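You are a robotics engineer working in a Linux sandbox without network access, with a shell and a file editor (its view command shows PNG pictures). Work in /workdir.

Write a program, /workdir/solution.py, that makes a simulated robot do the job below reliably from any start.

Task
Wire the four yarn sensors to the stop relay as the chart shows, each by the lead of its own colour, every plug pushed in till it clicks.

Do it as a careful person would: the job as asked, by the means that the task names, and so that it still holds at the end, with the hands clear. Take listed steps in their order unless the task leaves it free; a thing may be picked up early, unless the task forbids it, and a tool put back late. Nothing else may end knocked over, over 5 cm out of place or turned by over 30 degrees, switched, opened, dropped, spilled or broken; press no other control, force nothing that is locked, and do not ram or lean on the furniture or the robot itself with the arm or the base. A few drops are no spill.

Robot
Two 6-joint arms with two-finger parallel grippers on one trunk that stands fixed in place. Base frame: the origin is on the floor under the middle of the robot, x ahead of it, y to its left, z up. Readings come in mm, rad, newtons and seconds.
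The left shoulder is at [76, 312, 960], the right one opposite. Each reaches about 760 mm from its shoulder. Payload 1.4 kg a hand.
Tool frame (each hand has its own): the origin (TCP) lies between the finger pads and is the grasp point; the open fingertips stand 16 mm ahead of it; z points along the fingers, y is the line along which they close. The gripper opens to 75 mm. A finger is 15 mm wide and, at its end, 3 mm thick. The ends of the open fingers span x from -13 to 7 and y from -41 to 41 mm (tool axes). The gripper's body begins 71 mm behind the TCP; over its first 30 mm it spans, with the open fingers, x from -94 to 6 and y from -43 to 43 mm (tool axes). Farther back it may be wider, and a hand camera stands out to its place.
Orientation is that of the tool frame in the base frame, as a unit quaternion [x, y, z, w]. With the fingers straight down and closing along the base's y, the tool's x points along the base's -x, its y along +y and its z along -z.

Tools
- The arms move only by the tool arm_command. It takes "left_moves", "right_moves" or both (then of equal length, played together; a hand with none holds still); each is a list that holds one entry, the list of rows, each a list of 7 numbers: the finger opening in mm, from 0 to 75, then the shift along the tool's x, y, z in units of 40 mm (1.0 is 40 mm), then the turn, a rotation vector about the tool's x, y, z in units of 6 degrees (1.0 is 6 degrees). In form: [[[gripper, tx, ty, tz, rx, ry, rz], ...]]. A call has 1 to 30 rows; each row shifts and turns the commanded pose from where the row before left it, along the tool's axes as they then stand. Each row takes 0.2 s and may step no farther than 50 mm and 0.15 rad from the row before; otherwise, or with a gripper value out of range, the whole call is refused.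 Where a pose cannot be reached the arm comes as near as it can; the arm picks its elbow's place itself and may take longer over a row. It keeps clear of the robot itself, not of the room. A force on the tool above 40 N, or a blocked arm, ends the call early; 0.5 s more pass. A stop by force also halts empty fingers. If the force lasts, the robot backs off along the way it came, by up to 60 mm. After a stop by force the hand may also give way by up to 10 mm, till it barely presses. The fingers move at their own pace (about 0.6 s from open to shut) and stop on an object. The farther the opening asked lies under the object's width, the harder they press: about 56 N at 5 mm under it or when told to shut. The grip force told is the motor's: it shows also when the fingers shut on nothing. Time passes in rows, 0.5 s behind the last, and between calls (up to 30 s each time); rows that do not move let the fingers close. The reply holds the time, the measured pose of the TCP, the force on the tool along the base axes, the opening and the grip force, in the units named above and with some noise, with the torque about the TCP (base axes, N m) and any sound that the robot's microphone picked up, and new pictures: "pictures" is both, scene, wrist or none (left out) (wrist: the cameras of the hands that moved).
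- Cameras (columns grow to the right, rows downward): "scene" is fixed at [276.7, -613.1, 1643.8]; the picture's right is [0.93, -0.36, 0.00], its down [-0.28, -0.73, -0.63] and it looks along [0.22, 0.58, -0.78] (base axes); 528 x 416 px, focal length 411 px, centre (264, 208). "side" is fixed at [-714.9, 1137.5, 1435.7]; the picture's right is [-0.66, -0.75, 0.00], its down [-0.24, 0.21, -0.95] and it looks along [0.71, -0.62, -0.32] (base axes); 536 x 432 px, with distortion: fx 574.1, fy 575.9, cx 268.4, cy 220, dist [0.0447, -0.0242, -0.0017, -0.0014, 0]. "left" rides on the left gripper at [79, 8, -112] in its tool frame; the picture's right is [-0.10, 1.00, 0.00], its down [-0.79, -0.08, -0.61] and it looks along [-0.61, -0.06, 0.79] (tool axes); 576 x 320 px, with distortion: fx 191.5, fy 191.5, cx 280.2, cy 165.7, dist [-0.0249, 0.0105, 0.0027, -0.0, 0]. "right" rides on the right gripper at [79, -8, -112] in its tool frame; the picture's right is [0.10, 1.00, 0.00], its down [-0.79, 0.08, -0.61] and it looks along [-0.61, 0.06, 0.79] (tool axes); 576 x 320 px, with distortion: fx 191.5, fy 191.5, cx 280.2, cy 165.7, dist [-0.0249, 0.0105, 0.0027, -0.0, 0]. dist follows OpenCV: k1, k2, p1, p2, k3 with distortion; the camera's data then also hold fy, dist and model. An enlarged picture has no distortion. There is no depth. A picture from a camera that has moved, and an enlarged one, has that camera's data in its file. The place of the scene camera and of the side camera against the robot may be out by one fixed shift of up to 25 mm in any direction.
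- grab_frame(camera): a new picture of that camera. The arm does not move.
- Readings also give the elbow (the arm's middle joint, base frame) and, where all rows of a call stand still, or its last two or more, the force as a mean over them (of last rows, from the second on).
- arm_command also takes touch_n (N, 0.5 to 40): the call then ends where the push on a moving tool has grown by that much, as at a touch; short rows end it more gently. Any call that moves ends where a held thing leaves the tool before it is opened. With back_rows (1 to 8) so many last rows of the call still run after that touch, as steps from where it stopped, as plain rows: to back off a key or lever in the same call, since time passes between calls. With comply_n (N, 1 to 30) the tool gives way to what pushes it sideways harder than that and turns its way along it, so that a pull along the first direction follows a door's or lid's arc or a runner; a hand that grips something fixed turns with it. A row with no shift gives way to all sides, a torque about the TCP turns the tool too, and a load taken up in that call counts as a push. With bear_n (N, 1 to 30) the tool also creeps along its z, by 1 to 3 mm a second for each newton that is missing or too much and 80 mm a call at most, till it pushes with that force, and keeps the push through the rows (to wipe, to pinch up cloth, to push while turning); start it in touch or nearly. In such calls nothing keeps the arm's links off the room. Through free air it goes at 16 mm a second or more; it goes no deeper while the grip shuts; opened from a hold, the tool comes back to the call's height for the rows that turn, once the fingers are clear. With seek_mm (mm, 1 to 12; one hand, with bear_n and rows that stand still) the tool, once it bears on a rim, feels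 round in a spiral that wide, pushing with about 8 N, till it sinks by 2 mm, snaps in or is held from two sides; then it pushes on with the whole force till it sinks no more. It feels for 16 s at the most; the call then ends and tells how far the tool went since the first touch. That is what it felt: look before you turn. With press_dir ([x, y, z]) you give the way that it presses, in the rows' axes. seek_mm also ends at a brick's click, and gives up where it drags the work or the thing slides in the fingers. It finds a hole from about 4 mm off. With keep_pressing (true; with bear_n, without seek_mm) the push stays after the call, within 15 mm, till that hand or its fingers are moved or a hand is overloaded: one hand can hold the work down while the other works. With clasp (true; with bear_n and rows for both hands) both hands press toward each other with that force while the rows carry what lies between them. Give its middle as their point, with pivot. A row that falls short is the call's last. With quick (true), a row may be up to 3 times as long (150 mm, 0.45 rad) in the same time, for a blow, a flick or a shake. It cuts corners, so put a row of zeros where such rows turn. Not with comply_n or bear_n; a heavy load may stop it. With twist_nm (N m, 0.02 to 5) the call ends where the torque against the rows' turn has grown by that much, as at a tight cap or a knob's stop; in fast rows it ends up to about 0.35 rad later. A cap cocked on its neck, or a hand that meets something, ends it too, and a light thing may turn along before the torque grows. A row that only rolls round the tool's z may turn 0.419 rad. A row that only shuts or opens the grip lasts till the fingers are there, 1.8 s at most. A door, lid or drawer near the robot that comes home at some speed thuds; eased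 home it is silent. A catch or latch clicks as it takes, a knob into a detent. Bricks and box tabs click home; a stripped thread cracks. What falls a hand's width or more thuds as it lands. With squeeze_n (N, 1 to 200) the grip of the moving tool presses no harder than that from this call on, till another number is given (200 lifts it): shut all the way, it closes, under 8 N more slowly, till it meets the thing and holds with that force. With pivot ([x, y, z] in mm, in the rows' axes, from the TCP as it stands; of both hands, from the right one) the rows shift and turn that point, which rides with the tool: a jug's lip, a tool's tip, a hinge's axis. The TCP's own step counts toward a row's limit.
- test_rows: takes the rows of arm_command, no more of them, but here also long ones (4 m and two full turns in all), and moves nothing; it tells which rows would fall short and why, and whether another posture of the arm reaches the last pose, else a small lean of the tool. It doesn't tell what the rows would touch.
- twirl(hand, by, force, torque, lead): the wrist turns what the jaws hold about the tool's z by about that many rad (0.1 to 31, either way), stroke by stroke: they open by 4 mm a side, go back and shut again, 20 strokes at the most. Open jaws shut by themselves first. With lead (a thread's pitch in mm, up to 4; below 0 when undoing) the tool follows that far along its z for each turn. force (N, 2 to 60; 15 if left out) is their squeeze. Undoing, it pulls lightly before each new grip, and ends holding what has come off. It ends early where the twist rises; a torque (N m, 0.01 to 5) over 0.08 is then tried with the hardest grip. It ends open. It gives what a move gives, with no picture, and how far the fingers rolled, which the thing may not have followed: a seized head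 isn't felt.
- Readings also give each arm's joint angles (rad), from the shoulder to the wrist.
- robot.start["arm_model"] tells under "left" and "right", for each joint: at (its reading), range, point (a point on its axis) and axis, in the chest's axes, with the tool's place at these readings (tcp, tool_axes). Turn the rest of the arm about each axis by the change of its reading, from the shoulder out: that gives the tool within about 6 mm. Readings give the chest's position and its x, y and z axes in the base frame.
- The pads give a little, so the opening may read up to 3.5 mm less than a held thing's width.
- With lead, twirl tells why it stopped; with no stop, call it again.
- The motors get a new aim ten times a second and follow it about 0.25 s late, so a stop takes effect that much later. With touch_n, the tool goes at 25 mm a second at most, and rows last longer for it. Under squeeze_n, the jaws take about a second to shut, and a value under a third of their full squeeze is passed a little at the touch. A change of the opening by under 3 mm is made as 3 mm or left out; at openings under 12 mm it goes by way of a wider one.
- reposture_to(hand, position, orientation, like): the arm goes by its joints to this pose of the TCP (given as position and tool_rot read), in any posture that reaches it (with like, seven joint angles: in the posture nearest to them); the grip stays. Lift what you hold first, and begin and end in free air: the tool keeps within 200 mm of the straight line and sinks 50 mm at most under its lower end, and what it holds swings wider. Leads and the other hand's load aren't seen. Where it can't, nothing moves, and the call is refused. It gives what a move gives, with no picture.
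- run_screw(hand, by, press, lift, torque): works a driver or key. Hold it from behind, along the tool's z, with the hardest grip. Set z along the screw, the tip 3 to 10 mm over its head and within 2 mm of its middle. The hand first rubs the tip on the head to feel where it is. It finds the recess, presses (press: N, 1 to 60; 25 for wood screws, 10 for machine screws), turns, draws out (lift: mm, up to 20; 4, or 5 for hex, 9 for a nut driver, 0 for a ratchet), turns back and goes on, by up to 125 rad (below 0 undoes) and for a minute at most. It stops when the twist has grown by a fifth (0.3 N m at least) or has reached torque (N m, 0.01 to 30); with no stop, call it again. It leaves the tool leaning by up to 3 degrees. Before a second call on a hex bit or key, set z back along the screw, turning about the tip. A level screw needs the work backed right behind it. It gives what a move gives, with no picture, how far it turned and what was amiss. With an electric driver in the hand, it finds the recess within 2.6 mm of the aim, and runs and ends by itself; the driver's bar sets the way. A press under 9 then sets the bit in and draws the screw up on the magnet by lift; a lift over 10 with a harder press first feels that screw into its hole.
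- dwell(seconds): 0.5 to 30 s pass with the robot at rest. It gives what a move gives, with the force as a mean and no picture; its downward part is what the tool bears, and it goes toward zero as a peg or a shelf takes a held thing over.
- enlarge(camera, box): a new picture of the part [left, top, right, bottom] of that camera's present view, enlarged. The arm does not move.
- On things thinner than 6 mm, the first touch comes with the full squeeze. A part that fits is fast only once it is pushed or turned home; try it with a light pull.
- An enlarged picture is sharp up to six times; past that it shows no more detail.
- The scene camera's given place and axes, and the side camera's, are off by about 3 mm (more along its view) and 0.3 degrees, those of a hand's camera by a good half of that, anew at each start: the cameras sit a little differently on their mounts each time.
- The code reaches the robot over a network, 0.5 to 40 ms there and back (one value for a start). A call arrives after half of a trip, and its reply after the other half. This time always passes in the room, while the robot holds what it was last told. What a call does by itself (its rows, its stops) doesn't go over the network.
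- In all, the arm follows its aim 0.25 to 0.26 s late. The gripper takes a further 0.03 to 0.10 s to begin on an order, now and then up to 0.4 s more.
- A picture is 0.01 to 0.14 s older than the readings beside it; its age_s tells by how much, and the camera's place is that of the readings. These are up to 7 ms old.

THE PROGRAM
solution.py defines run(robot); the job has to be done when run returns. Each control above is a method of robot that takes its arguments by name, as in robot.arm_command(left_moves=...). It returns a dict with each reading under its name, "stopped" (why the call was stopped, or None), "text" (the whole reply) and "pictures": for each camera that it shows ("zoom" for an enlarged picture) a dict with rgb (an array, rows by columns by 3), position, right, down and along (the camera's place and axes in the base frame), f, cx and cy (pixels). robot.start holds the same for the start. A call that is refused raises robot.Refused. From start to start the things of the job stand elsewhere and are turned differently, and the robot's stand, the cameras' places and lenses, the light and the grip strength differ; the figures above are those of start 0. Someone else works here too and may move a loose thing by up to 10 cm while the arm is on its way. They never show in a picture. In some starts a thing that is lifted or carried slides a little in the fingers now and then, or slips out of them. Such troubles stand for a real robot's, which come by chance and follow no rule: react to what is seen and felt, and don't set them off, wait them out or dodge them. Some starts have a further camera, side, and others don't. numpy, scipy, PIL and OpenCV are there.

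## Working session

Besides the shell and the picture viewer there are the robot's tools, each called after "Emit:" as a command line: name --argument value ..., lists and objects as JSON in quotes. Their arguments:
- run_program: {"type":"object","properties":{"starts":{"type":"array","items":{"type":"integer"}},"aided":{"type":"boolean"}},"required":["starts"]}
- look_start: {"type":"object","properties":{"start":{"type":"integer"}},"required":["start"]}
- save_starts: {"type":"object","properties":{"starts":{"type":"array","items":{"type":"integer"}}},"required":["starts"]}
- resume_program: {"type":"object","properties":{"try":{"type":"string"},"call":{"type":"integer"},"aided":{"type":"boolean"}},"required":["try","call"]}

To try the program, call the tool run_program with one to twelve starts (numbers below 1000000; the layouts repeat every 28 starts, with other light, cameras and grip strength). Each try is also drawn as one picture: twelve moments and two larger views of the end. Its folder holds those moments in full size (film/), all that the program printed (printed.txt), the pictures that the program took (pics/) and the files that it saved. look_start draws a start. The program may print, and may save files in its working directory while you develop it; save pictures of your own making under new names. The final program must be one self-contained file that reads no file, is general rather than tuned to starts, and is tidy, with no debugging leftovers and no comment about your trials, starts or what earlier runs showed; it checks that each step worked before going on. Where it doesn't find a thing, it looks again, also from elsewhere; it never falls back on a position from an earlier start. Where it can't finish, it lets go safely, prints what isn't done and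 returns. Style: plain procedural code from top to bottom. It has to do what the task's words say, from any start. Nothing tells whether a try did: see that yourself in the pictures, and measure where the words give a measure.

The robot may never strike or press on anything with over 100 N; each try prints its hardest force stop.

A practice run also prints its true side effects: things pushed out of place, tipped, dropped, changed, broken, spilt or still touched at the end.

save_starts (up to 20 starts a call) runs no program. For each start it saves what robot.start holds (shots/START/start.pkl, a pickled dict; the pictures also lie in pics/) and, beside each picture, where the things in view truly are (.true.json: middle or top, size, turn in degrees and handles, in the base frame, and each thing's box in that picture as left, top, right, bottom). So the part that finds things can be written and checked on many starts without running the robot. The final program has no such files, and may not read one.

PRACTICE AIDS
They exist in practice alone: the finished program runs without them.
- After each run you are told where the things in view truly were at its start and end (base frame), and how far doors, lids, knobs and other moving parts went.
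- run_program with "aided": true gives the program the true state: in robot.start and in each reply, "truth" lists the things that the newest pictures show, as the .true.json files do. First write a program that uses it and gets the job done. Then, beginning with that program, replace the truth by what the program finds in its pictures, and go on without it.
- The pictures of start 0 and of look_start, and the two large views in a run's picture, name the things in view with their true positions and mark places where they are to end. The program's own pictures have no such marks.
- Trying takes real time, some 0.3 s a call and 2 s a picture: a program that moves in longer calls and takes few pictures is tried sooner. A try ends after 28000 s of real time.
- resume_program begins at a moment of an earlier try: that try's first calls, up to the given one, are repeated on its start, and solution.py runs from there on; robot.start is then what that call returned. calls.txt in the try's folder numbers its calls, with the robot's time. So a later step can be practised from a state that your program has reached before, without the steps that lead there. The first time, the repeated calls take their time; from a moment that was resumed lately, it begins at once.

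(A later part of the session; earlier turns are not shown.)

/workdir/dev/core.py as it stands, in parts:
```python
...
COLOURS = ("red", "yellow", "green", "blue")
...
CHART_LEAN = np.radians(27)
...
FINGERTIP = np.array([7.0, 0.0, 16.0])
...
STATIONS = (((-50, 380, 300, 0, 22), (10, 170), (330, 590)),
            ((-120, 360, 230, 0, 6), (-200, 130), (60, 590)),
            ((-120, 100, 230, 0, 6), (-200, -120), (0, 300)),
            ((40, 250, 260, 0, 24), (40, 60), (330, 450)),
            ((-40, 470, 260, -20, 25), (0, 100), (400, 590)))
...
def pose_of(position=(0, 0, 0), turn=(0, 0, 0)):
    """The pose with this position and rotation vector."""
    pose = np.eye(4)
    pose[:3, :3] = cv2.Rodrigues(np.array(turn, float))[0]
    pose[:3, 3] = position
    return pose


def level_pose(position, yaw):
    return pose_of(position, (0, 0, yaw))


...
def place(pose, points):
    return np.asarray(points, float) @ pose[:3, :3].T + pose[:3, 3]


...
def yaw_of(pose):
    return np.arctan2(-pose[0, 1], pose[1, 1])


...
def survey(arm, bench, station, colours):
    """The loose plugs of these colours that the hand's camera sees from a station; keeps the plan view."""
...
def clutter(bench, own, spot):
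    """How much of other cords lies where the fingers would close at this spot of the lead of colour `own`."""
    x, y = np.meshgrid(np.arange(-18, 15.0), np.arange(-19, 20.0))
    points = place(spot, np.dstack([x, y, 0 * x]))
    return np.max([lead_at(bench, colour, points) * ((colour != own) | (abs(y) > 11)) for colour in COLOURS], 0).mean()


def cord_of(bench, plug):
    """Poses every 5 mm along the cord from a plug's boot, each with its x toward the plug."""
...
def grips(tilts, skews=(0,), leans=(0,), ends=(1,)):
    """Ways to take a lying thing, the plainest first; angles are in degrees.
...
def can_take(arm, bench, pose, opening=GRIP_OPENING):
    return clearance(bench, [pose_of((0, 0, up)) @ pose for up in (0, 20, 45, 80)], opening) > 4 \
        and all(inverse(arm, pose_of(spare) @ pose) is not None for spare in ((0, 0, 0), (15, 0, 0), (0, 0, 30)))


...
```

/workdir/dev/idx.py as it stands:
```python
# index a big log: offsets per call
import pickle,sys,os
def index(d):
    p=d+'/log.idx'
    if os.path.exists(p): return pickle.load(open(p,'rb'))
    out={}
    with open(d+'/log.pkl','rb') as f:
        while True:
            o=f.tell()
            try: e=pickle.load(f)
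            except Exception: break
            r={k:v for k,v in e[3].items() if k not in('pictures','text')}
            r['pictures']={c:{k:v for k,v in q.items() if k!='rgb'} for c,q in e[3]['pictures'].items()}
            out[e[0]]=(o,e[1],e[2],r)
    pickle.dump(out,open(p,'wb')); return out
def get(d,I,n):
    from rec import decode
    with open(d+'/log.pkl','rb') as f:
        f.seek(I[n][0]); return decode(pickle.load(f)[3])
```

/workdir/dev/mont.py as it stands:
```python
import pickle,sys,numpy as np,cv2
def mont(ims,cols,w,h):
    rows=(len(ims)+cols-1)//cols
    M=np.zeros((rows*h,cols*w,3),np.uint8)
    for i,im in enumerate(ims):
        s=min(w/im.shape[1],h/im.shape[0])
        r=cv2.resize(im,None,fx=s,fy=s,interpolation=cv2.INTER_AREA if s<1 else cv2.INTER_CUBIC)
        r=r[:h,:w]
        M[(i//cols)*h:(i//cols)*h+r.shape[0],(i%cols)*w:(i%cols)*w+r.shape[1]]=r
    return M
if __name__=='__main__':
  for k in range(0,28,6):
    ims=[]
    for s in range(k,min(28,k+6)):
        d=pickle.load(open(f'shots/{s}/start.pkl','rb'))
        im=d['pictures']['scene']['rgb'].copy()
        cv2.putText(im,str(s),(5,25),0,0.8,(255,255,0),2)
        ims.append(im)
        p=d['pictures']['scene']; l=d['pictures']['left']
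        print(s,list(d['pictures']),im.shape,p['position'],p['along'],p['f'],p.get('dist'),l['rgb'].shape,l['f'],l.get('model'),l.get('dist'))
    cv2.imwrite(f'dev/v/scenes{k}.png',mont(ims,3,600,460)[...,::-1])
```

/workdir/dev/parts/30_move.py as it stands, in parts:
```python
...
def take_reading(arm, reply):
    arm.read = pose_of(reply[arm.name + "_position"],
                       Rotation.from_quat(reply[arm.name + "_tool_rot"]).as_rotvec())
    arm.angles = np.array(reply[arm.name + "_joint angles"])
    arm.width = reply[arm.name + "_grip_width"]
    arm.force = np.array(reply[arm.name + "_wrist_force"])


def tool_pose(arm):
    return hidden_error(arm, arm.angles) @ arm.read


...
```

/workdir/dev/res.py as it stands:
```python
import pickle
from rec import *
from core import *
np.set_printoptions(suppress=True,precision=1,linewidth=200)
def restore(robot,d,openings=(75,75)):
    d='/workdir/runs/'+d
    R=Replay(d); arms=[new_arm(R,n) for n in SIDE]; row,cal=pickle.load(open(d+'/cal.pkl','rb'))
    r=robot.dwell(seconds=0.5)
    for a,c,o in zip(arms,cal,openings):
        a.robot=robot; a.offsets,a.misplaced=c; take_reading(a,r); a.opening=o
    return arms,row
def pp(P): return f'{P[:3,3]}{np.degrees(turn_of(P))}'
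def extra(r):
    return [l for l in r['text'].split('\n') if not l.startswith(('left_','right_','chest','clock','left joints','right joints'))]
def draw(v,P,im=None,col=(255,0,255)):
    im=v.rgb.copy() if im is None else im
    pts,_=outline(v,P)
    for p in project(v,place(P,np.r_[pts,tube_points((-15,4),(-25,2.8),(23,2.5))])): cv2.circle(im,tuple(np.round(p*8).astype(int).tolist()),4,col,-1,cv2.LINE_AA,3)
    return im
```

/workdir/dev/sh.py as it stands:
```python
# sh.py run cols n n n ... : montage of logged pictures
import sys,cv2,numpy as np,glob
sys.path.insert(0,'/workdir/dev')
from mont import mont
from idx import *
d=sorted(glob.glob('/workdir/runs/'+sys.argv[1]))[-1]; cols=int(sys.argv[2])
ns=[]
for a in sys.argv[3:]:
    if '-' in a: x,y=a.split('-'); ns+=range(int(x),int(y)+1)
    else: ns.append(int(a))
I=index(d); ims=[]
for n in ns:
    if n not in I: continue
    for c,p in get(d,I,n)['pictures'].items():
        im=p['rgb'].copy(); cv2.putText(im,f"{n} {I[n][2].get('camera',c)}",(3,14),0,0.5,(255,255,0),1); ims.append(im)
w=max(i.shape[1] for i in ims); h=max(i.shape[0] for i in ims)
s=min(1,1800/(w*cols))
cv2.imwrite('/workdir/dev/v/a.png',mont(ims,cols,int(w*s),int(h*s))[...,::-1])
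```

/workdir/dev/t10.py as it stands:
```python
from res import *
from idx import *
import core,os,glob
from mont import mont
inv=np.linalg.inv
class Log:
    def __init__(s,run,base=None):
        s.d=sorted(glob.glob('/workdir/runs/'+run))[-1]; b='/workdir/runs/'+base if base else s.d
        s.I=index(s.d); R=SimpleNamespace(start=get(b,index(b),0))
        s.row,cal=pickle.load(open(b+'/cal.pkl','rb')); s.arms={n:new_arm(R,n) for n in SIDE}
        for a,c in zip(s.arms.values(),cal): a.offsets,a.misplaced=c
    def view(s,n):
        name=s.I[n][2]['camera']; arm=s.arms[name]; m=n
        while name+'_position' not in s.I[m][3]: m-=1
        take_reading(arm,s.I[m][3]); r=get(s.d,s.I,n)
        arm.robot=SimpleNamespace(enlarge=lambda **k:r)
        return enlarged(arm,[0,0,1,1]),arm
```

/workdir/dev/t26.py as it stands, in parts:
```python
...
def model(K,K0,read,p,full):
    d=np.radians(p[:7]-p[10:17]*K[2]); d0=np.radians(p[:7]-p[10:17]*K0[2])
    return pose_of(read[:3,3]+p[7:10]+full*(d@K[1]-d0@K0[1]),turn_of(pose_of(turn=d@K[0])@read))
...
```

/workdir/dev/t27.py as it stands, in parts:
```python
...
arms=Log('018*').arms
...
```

View /workdir/dev/v/a.png

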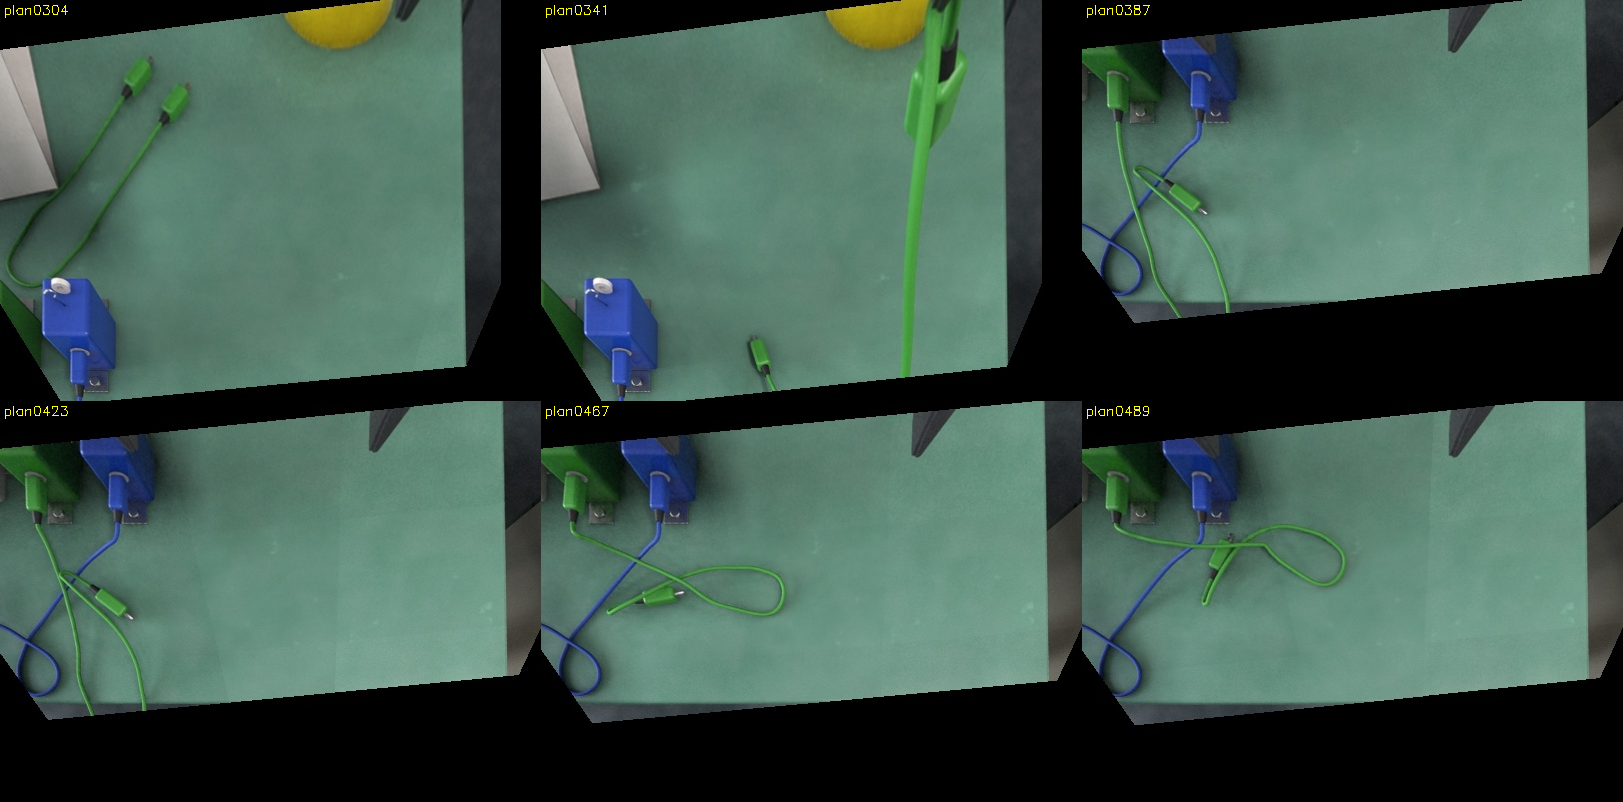

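```bash
cd /workdir; sed -n '324,346p' runs/022_start21/calls.txt | cut -c1-100; ls runs/022_start21/film; cd dev; python3 - <<'EOF'
from t10 import *
L=Log('022_start21'); arm=L.arms['right']
for n in range(324,347):
    r=L.I[n][3]
    if 'right_position' in r:
        take_reading(arm,r); T=tool_pose(arm); print(n,T[:3,3],round(np.degrees(yaw_of(T))),place(T,FINGERTIP),arm.width,arm.force)
EOF
python3 sh.py 022_start21 3 328 329 338-341
```

```text
324 390.1 s enlarge
325 401.7 s arm_command
326 403.1 s arm_command
327 403.1 s enlarge
328 404.6 s arm_command
329 405.3 s arm_command
330 406.3 s arm_command
331 407.6 s arm_command
332 409.8 s arm_command
333 412.4 s arm_command
334 414.7 s arm_command
335 416.0 s arm_command
336 417.6 s arm_command
337 419.7 s arm_command
338 419.7 s enlarge
339 419.7 s enlarge
340 419.8 s enlarge
341 419.8 s enlarge
342 427.6 s arm_command
343 428.9 s arm_command
344 428.9 s enlarge
345 431.0 s arm_command
346 431.7 s arm_command
00_0s.png
01_27s.png
02_68s.png
03_91s.png
04_117s.png
05_169s.png
06_211s.png
07_304s.png
08_390s.png
09_483s.png
10_664s.png
11_705s.png
325 [ 694.4 -222.3  895.9] -7 [ 700.6 -222.9  879.5] 35.9 [-8.6 -1.8 -0.8]
326 [ 699.  -223.6  805.6] -7 [ 705.1 -224.4  789.3] 35.9 [-0.5  0.   0. ]
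328 [ 698.4 -221.5  765.9] -7 [ 704.4 -222.3  749.6] 35.9 [-1.2 -0.7  0. ]
329 [ 693.6 -224.   759.4] -7 [ 699.3 -224.9  743. ] 35.9 [ 5.3  0.5 -1.6]
330 [ 700.4 -220.7  755.9] -8 [ 706.6 -221.5  739.6] 35.9 [-7.5 -2.4  0.8]
331 [ 700.9 -222.7  756. ] -8 [ 707.2 -223.4  739.7] 0.0 [-0.6 -0.2  0.4]
332 [ 700.5 -223.2  888.5] -8 [ 706.7 -223.9  872.2] 0.0 [-5.  -1.5 -0.7]
333 [ 541.8 -288.8  894.8] -1 [ 547.7 -288.9  878.4] 0.0 [ 2.8  0.4 -0.6]
334 [ 545.1 -287.5  766.9] 0 [ 551.4 -287.5  750.6] 0.0 [ 0.1 -0.3 -0.5]
335 [ 544.8 -287.7  765.8] 0 [ 551.1 -287.7  749.5] 24.0 [-0.2  0.1  0.5]
336 [ 543.7 -288.6  882.7] 0 [ 549.8 -288.6  866.3] 24.0 [ 0.3 -0.5 -1.3]
337 [ 431.6 -328.6 1082.8] 0 [ 431.4 -328.5 1065.3] 74.8 [-2.   0.4 -1. ]
342 [ 493.1 -301.2  891.5] 22 [ 496.5 -299.7  874.4] 24.2 [-0.4  0.6  1.6]
343 [ 495.3 -301.6  813. ] 23 [ 498.8 -300.2  795.9] 24.2 [0.2 0.  0.1]
345 [ 498.7 -289.9  771.2] 0 [ 502.3 -289.8  754.1] 24.2 [-3.1 -1.6  1.8]
346 [ 504.6 -292.   771.9] 0 [ 508.4 -292.   754.8] 24.2 [-1.  -0.3  1.7]
```

View /workdir/dev/v/a.png

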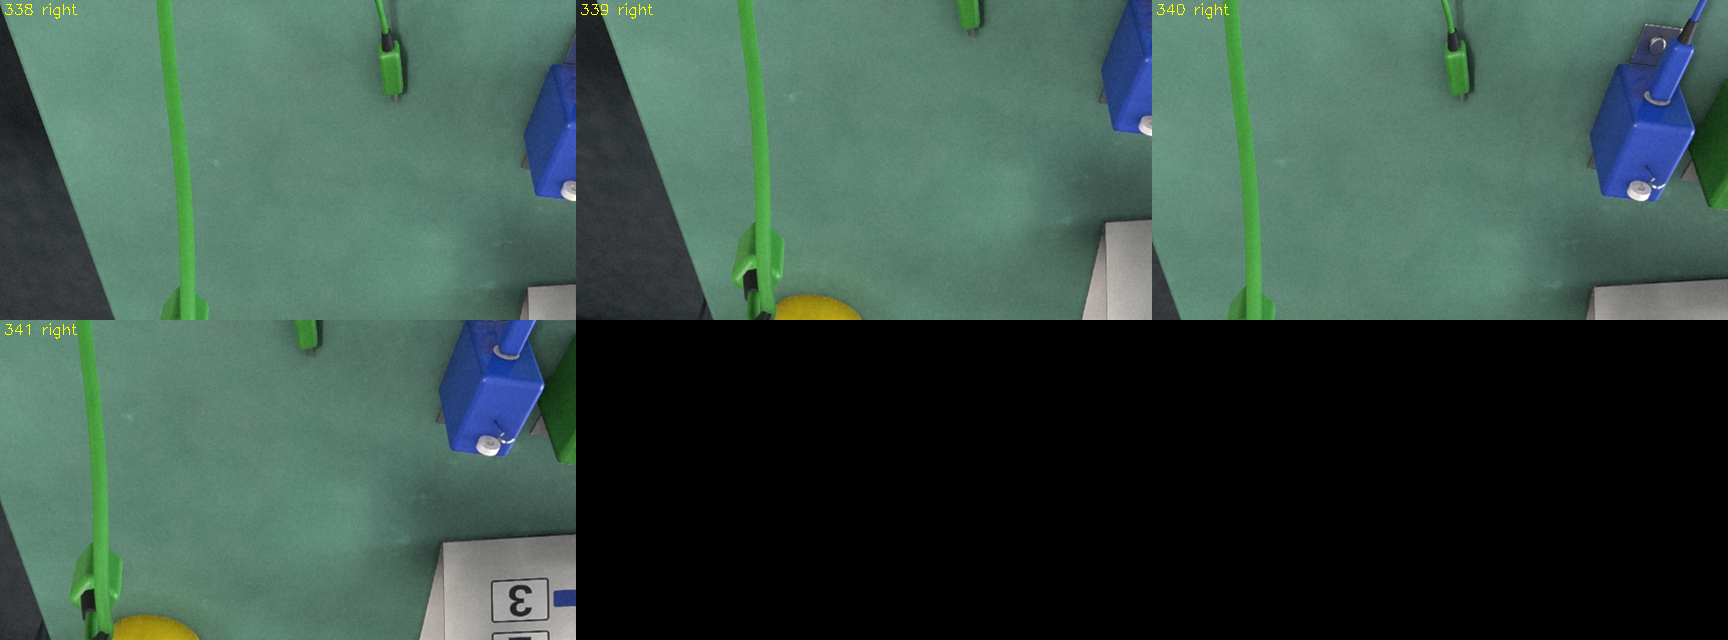

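```bash
cd /workdir/dev; cat t27.py | head -30; grep -E "^[0-9]+ (row|chart)" ../runs/022_start21/trace.txt | cut -c1-200; python3 - <<'EOF'
from t10 import *
L=Log('022_start21'); arm=L.arms['right']
print(np.array(arm.model['range']).round(2).tolist())
for n in range(26,36): print(n,L.I[n][1],{k:v for k,v in L.I[n][2].items() if k in('camera',)})
EOF
```

```text
# feasibility of direct grips over all layouts
from t10 import *
import json,time
arms=Log('018*').arms
for a in arms.values(): a.offsets=np.zeros(7); a.misplaced=np.zeros(3)
if not os.path.exists('lay.pkl'):
    out=[]
    for i in range(28):
        st=pickle.load(open(f'/workdir/shots/{i}/start.pkl','rb')); p=st['pictures']['scene']; v=view_of(p,given_pose(p)); row,_=rough_row(v); T={}
        for f in glob.glob(f'/workdir/shots/{i}/pics/*.true.json'):
            for t in json.load(open(f))['things']:
                if 'plug' in t['name']: T[tuple(t['centre'])]=(t['name'].split()[0],(t['yaw']+180)%180-90)
        ch=chart_pose(v,row); out.append((row[1,3],ch,T))
    pickle.dump(out,open('lay.pkl','wb'))
core.clutter=lambda *a:0; core.cord_of=lambda b,p:[p.pose@pose_of((-30-5*k,0,-4.5)) for k in range(30)]
t0=time.time()
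for i,(ry,ch,T) in enumerate(pickle.load(open('lay.pkl','rb'))):
    b=SimpleNamespace(row=level_pose((489,ry,780),0),chart=ch,wiring=dict(red=2,yellow=4,green=1,blue=3),seated=set(),tried=[],plans=[]); s=[]
    for c,(col,yaw) in sorted(T.items(),key=lambda e:e[1][0]):
        r=plan_for(arms['left' if c[1]>0 else 'right'],b,SimpleNamespace(colour=col,pose=level_pose(np.add(c,(0,0,.5)),np.radians(yaw))))
        s.append(col[0]+('XXX' if not r else {'plug_in':'','lay_ready':'L','drag_ready':'D%d'%getattr(r[3],'cord',0)}[r[1].__name__]+'/%.1f'%r[3].cost))
    print(i,round(ry),*s)
print(time.time()-t0)
33 row (484,52,780|0) [(array([ 0.1,  1.1, -0. ,  0.3,  0.1,  0.3, -3.1]), array([ 1.5, -0. ,  9.2])), (array([ 0.1,  1.1, -0. ,  0. ,  1.6,  0.5, -2.1]), array([5.5, 3.1, 8.9]))]
36 chart (624,67,740|12) {'red': 2, 'yellow': 4, 'green': 1, 'blue': 3}
[[-2.58, 3.02], [-1.54, 2.06], [0.0, 0.0], [0.03, 3.05], [-1.54, 1.54], [0.03, 3.11], [-2.06, 2.06]]
26 enlarge {'camera': 'right'}
27 arm_command {}
28 enlarge {'camera': 'right'}
29 enlarge {'camera': 'right'}
30 arm_command {}
31 enlarge {'camera': 'right'}
32 enlarge {'camera': 'right'}
33 arm_command {}
34 arm_command {}
35 enlarge {'camera': 'left'}
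```

```bash
cd /workdir/dev; cat > t31.py <<'EOF'
from t10 import *
import re
def bench_at(run,n,station,seated=(),base=None):
    L=Log(run,base); m=n
    while L.I[m-1][1]=='enlarge': m-=1
    vs=[L.view(k) for k in range(m,n+1)]; arm=vs[0][1]; views=[v for v,_ in vs]
    c=[float(x) for x in re.findall(r'-?\d+',re.search(r'chart (\(.*?\))',open(('/workdir/runs/'+base if base else L.d)+'/trace.txt').read()).group(1))]
    b=SimpleNamespace(row=L.row,chart=level_pose(c[:3],np.radians(c[3]))@pose_of(turn=(0,CHART_LEAN,0)),wiring=dict(red=2,yellow=4,green=1,blue=3),seated=set(seated),tried=[],plans=[])
    t,l=core.travel,core.look_at; core.travel=lambda *a,**k:1; core.look_at=lambda *a:views
    plugs=core.survey(arm,b,STATIONS[station],COLOURS); core.travel,core.look_at=t,l
    return L,arm,b,plugs
def pl(P): return f'({P[0,3]:.0f},{P[1,3]:.0f}|{np.degrees(yaw_of(P)):.0f})'
def tilt(h): return round(np.degrees(np.arctan2(h[0,2],-h[2,2])))
if __name__=='__main__':
    L,arm,b,plugs=bench_at('022_start21',304,0,(-228,-22.5))
    for p in plugs:
        C=cord_of(b,p); print(p.colour,pl(p.pose),len(C))
        for k,s in list(enumerate(C))[2::3]:
            print(k,pl(s),'%.2f'%clutter(b,p.colour,s),[(t,sk) for t in (0,10,25,35,44) for sk in (0,30,-30,50,-50,70,-70) if can_take(arm,b,s@grips((t,),(sk,))[0].approach,24+.4*abs(sk))])
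EOF
python3 t31.py
```

```text
green (748,-255|-38) 33
2 (717,-230|-38) 0.00 [(44, 30), (44, 50)]
5 (705,-221|-35) 0.00 [(44, 50), (44, 70)]
8 (693,-213|-35) 0.00 [(44, 50), (44, 70)]
11 (680,-204|-35) 0.00 [(35, 50), (44, 50), (44, 70)]
14 (668,-196|-35) 0.00 [(35, 50), (35, 70), (44, 50), (44, 70)]
17 (655,-188|-35) 0.00 [(35, 70), (44, 70)]
20 (643,-180|-32) 0.00 [(35, 70), (44, 70)]
23 (630,-172|-32) 0.00 [(25, 70), (35, 70), (44, 70)]
26 (617,-164|-32) 0.00 [(25, 70), (35, 70)]
29 (605,-155|-41) 0.00 []
32 (594,-145|-41) 0.00 []
green (774,-218|-38) 34
2 (744,-193|-38) 0.00 []
5 (731,-184|-35) 0.00 []
8 (719,-176|-32) 0.00 [(44, 30), (44, 50)]
11 (706,-168|-35) 0.00 [(44, 70)]
14 (694,-160|-35) 0.00 []
17 (681,-151|-38) 0.00 []
20 (670,-142|-38) 0.00 []
23 (659,-131|-46) 0.00 []
26 (649,-120|-46) 0.00 []
29 (637,-111|-37) 0.00 []
32 (624,-103|-32) 0.00 []
```

```bash
cd /workdir; awk '$1>=200 && $1<=320' runs/022_start9/trace.txt | grep -v "  push\|  plan\|survey\|snap" | sed 's/array//g' | cut -c1-200;  awk '$1>=175 && $1<=226' runs/022_start23/trace.txt | grep -v "  plan\|survey\|snap" | sed 's/array//g' | cut -c1-200
```

```text
201 PLUG_IN r green (627,-284,746|7) tilt 36 lean,skew [0. 0.]  -154.0
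204    fit (628,-284,744|4) [-1.2  0.3 -3. ][ 1.6 -0.  -3.2] 0.95
206    fit (628,-284,744|4) [ 0.  -0.5  0.7][-0.6  2.  -0.2] 0.93
210    fit (623,-282,758|4) [0.2 1.5 0.6][-0.6  0.9  0.2] 0.83
210   hand 12.2 (([-6.4, -1.5, -5.7]), 37)
216    fit (402,-193,794|-1) [-0.1  0.2 -0.1][-1.1 -0.7 -0.1] 0.5
216    fit (400,-193,794|-1) [-2.   0.   0.8][-0.   0.6 -0. ] 0.58
216    fit (400,-193,794|-1) [-1.4  0.   1.1][ 0.  18.2 -0.1] 0.57
216    fit (407,-193,786|-0) [ 7.5  0.4 -5. ][0.1 2.7 0.3] 0.63
216    fit (398,-193,795|-0) [ 2.8 -0.2  1.7][0.1 1.8 0.2] 0.65
216    fit (398,-193,795|-0) [ 3.5 -0.2  0.5][ 0.1 19.6  0.2] 0.6
216    fit (397,-193,795|-0) [ 2.  -0.2  2.5][  0.2 -16.1   0.2] 0.65
216    fit (405,-193,792|-0) [-3.9  0.2 -1.3][-0.2 -2.   0.1] 0.46
216    fit (406,-193,792|-1) [-3.3  0.2 -0.6][-0.2 15.6 -0. ] 0.5
216    fit (411,-193,794|-0) [2.1 0.4 1.2][ 0.1 -1.8  0.5] 0.22
216   hand 11.9 (([-11.7,  -1.8,  -3. ]), 58)
227   approach 0 0.0 3(-31.3,-1.1,-8.2) 3(-25.3,1.4,-7.9) 3(-12.4,-0.5,-5.1) 3(-8.0,-1.2,-4.7) 3(-3.5,0.2,-2.1) ok
230   touch 5h(13.4,2.7,15.8) False 3
235    fit (404,-192,802|-1) [0.2 0.  4.4][  0.7 -18.2  -0.4] 0.83
235    fit (408,-192,798|-0) [4.6 0.5 0.4][-1.3 -0.3 -0. ] 0.46
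235    fit (407,-192,802|-1) [4.1 0.2 3.1][ 0.  -1.6 -0.6] 0.84
235    fit (402,-192,800|2) [-2.5  0.4  2.2][-0.8  1.3  1.8] 0.52
235    fit (406,-192,802|-1) [9.2 0.1 4.3][  0.5 -19.2  -0.7] 0.85
235    fit (406,-192,802|-1) [10.2  0.2  1.2][ 0.2 -1.3 -0.6] 0.87
235    fit (399,-192,800|2) [1.6 0.4 3.6][-1.5  0.6  1.4] 0.5
235    fit (411,-192,798|-0) [0.7 0.4 0.2][0.4 0.1 0. ] 0.47
235    fit (407,-192,802|-1) [-2.2  0.3  5.2][-0.3 -1.9 -0.7] 0.86
235    fit (409,-191,800|0) [-2.6  1.3  2.2][-0.5  4.5  0.5] 0.43
235   hand 11.9 (([-1. , -1.3, -7.8]), 39)
246   approach 0 0.0 5h(-36.2,-2.7,-9.0) 5h(-21.5,0.2,-7.4) 5h(-14.7,-1.0,-4.8) 4h(-6.5,0.3,-0.7) 4(-2.6,0.3,-0.5) ok
254   touch 4h(-0.6,0.0,-1.3) 4(7.1,-0.0,0.1) True 19
262 PLUG_IN r green (602,-250,746|7) tilt 36 lean,skew [14. 12.]  67.5
265    fit (602,-250,744|3) [-0.9  0.1 -2.3][ 2.3 -2.1 -4.1] 1.0
267    fit (599,-251,746|4) [-3.7 -0.7  2.1][0.5 0.7 0.9] 0.78
271    fit (593,-247,762|16) [1.  1.5 2.4][ 0.  -6.7 -0. ] 0.53
271    fit (596,-246,760|15) [4.2 1.7 0.2][ 0.8 -3.4 -0.1] 0.51
271    fit (596,-246,762|16) [4.4 1.8 0.6][ 1.1  3.2 -0.2] 0.53
271    fit (601,-242,752|15) [12.4  2.1 -4.9][ 1.3  4.8 -0.4] 0.73
271    fit (596,-246,761|15) [10.4  1.6  0.6][ 0.9 -3.3 -0.1] 0.51
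271    fit (595,-247,763|15) [10.5  1.7 -0.4][ 0.8 -0.6 -0.5] 0.55
271    fit (595,-246,758|15) [9.8 1.5 1. ][ 0.5 -5.2 -0.1] 0.53
271    fit (597,-245,760|15) [-2.2  1.8 -0.2][ 0.5 -3.1 -0.1] 0.5
271    fit (597,-246,761|15) [-1.8  1.8  2. ][ 0.5  4.7 -0.2] 0.51
271    fit (601,-249,760|16) [ 0.4 -2.8  1.6][0.1 3.7 0.1] 0.14
271   hand 12.2 (([-18.3,  -2.2,  -0.2]), 59)
276    fit (403,63,799|0) [-0.1  0.  -0. ][-0.2  1.  -0. ] 0.55
276    fit (402,63,799|0) [-1.1 -0.1  0. ][-0.3  0.9  0.3] 0.54
276    fit (404,63,804|-0) [ 1.9 -0.5  4.5][ 0.1 -6.7 -0.1] 0.91
276    fit (402,64,803|1) [-2.5  0.4  3. ][-0.   7.8  0.8] 0.36
276    fit (402,63,799|-0) [ 5.3 -0.2 -0.1][-0.1  1.2 -0.2] 0.72
276    fit (394,63,804|0) [-0.9 -0.5  5.5][-0.1 -3.3  0.4] 1.0
276    fit (395,63,803|1) [-2.5  0.   3. ][-0.2  5.   0.6] 0.36
276    fit (409,64,799|2) [-1.2  0.9  0.1][ 0.1 -1.9  1.9] 0.53
276    fit (411,64,799|-1) [ 0.5  0.4 -0.5][-0.1 17.5 -0.6] 0.5
276    fit (412,64,798|0) [ 1.5  1.  -0.8][  0.4 -13.9   0.1] 0.5
276   hand 12.2 (([-10. ,  -1.6,  -1.7]), 37)
287   approach 0 0.0 5h(-33.4,1.6,-9.9) 4h(-24.8,-1.5,-10.0) 5h(-11.9,0.3,-1.7) 4h(-6.6,-0.1,-1.2) 4h(-2.8,-0.0,-0.7) ok
297   touch 4(5.1,0.7,2.7) False 25
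301    fit (406,65,798|-1) [ 0.1 -0.3  0.1][-1.8  2.3 -0.1] 0.77
301   hand 11.9 (([-4.9, -0.9, -4. ]), 40)
312   approach 0 0.0 3h(-33.4,4.4,-2.9) 5h(-22.2,-1.7,-6.4) 5h(-13.1,-0.3,-5.4) 5h(-7.4,-1.0,-3.3) 4h(-3.5,-0.1,-1.1) ok
320   touch 4(1.9,-0.2,-0.5) 4(9.3,-1.2,-0.2) True 19
177    fit (510,275,766|6) [0.7 1.  1.9][ 0.1  0.1 -0.4] 1.0
177   hand 12.1 (([-9.8, -1.1, -5.2]), 36)
183    fit (403,26,794|-1) [-0.1 -0.  -0.1][ 0.1 -0.3 -0.4] 0.92
183   hand 12.1 (([-9.7, -1.2, -5. ]), 36)
194   approach 0 0.0 4h(-36.4,-2.5,-9.5) 5h(-22.4,-0.4,-5.7) 5h(-14.6,1.2,-5.0) 6h(-5.9,1.1,-1.4) 6h(-2.2,0.6,-1.2) ok
204   push 0.0[-1,1,1] 3:4.6[-4,1,-1] 9:7.4[-6,-0,0] 13:8.7[-14,1,2] 16:9.5[-17,-0,2] 19:10.8[-21,1,0] 21:11.6[-25,1,5] 23:11.9[-24,-2,4] 25:12.4[-27,0,1] 0: [-2.  0.  2.]
204   touch 6(3.2,0.3,3.2) False 25
209    fit (404,24,799|-0) [0.1 0.  0.2][0.9 2.1 0. ] 0.83
209   hand 12.1 (([-6.3, -1.4, -6.7]), 38)
220   approach 0 0.0 5h(-37.4,-1.0,-11.9) 5h(-22.5,-0.7,-4.3) 5h(-12.4,1.4,-5.7) 6h(-7.1,0.9,-1.9) 6h(-2.6,-0.0,-0.7) ok
226   push 0.0[0,-1,-0] 3:3.1[-1,-2,-1] 9:7.9[-9,0,0] 13:13.3[-13,1,-1] 0: [-3.  0.  3.]
226   touch 6(1.7,-1.0,-0.1) 6(9.1,-0.0,-0.2) True 13
```

```bash
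cd /workdir/dev; python3 sh.py 022_start9 3 210 216 235 267 271 276
```

```text
(no output)
```

View /workdir/dev/v/a.png

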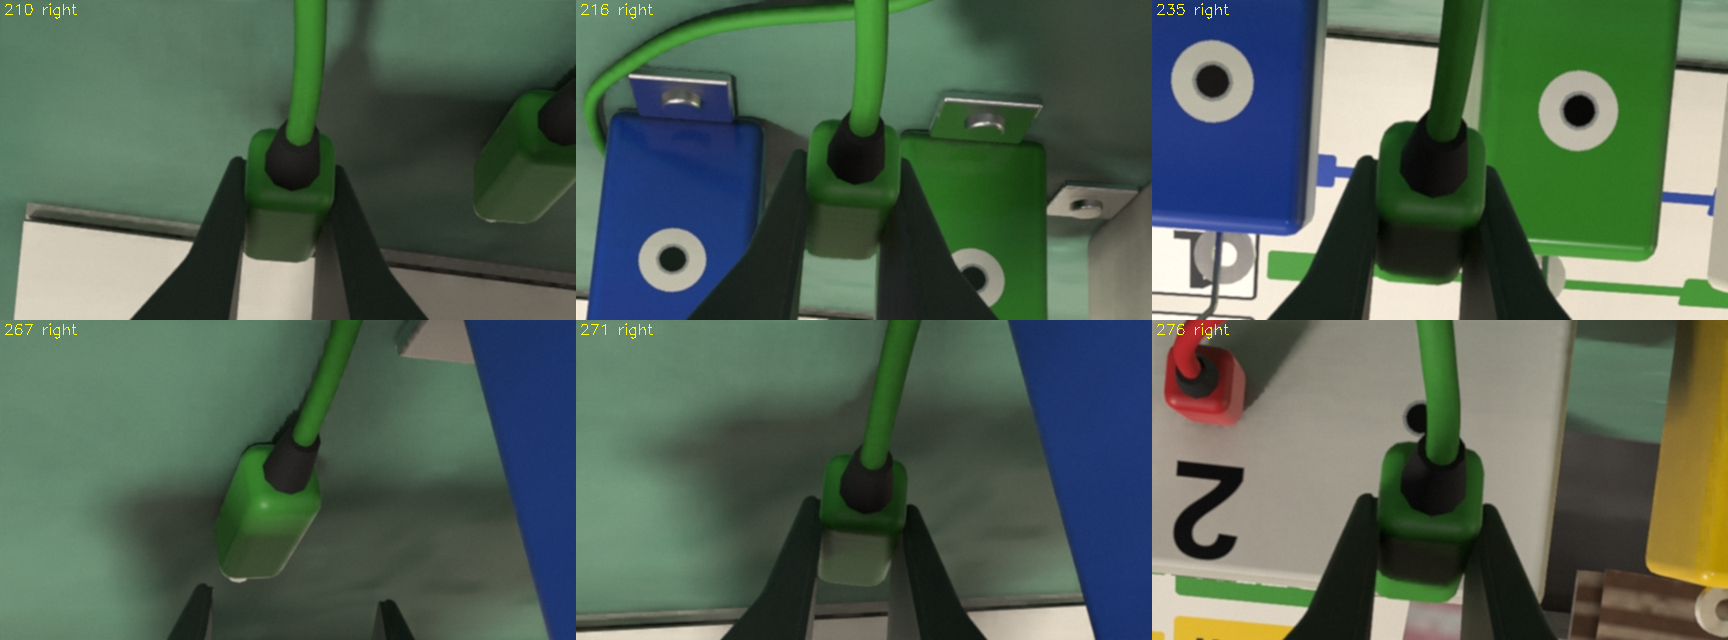

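```bash
cd /workdir/dev; cat > t32.py <<'EOF'
import sys,re,glob,numpy as np
R=[]
for d in sum((sorted(glob.glob('/workdir/runs/'+g)) for g in sys.argv[1:]),[]):
    n=0
    for l in open(d+'/trace.txt'):
        if 'PLUG_IN' in l: who=l.split()[2:4]; n=0
        if '  hand' in l and 'False' not in l: h=[float(x) for x in re.findall(r'-?\d+\.?\d*',l)[2:]]
        if '  touch' in l:
            t=[[float(x) for x in g.split(',')] for g in re.findall(r'\((.*?)\)',l)]; n+=1
            if len(t)==2 and n==1: R.append([*h,*t[0],*t[1]])
R=np.array(R); np.set_printoptions(suppress=True,precision=2,linewidth=150)
print(len(R),'hold xyz tilt | touch | seated\n',R.mean(0),'\n',R.std(0)); e=R[:,7]-10
print('true x',(R[:,0]+e).mean(),(R[:,0]+e).std(),'slope of err on est',np.polyfit(R[:,0]+7,e,1),'touch vs err',np.polyfit(e,R[:,4],1),np.std(R[:,4]-np.polyval(np.polyfit(e,R[:,4],1),e)))
for k in (0,.3,.5,.7,1): print(k,np.std(e+k*(R[:,0]+7)).round(2),end='; ')
EOF
python3 t32.py '022*'
```

```text
20 hold xyz tilt | touch | seated
 [-6.83  0.12 -5.53 38.4   1.98 -0.18  0.77  9.95 -0.01 -0.36] 
 [1.03 1.34 1.58 2.4  0.77 0.47 0.69 1.01 0.22 0.2 ]
true x -6.885 1.32599962292604 slope of err on est [-0.15 -0.03] touch vs err [0.68 2.02] 0.35506075352315003
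0 1.01; 0.3 1.01; 0.5 1.06; 0.7 1.14; 1 1.33; 
```

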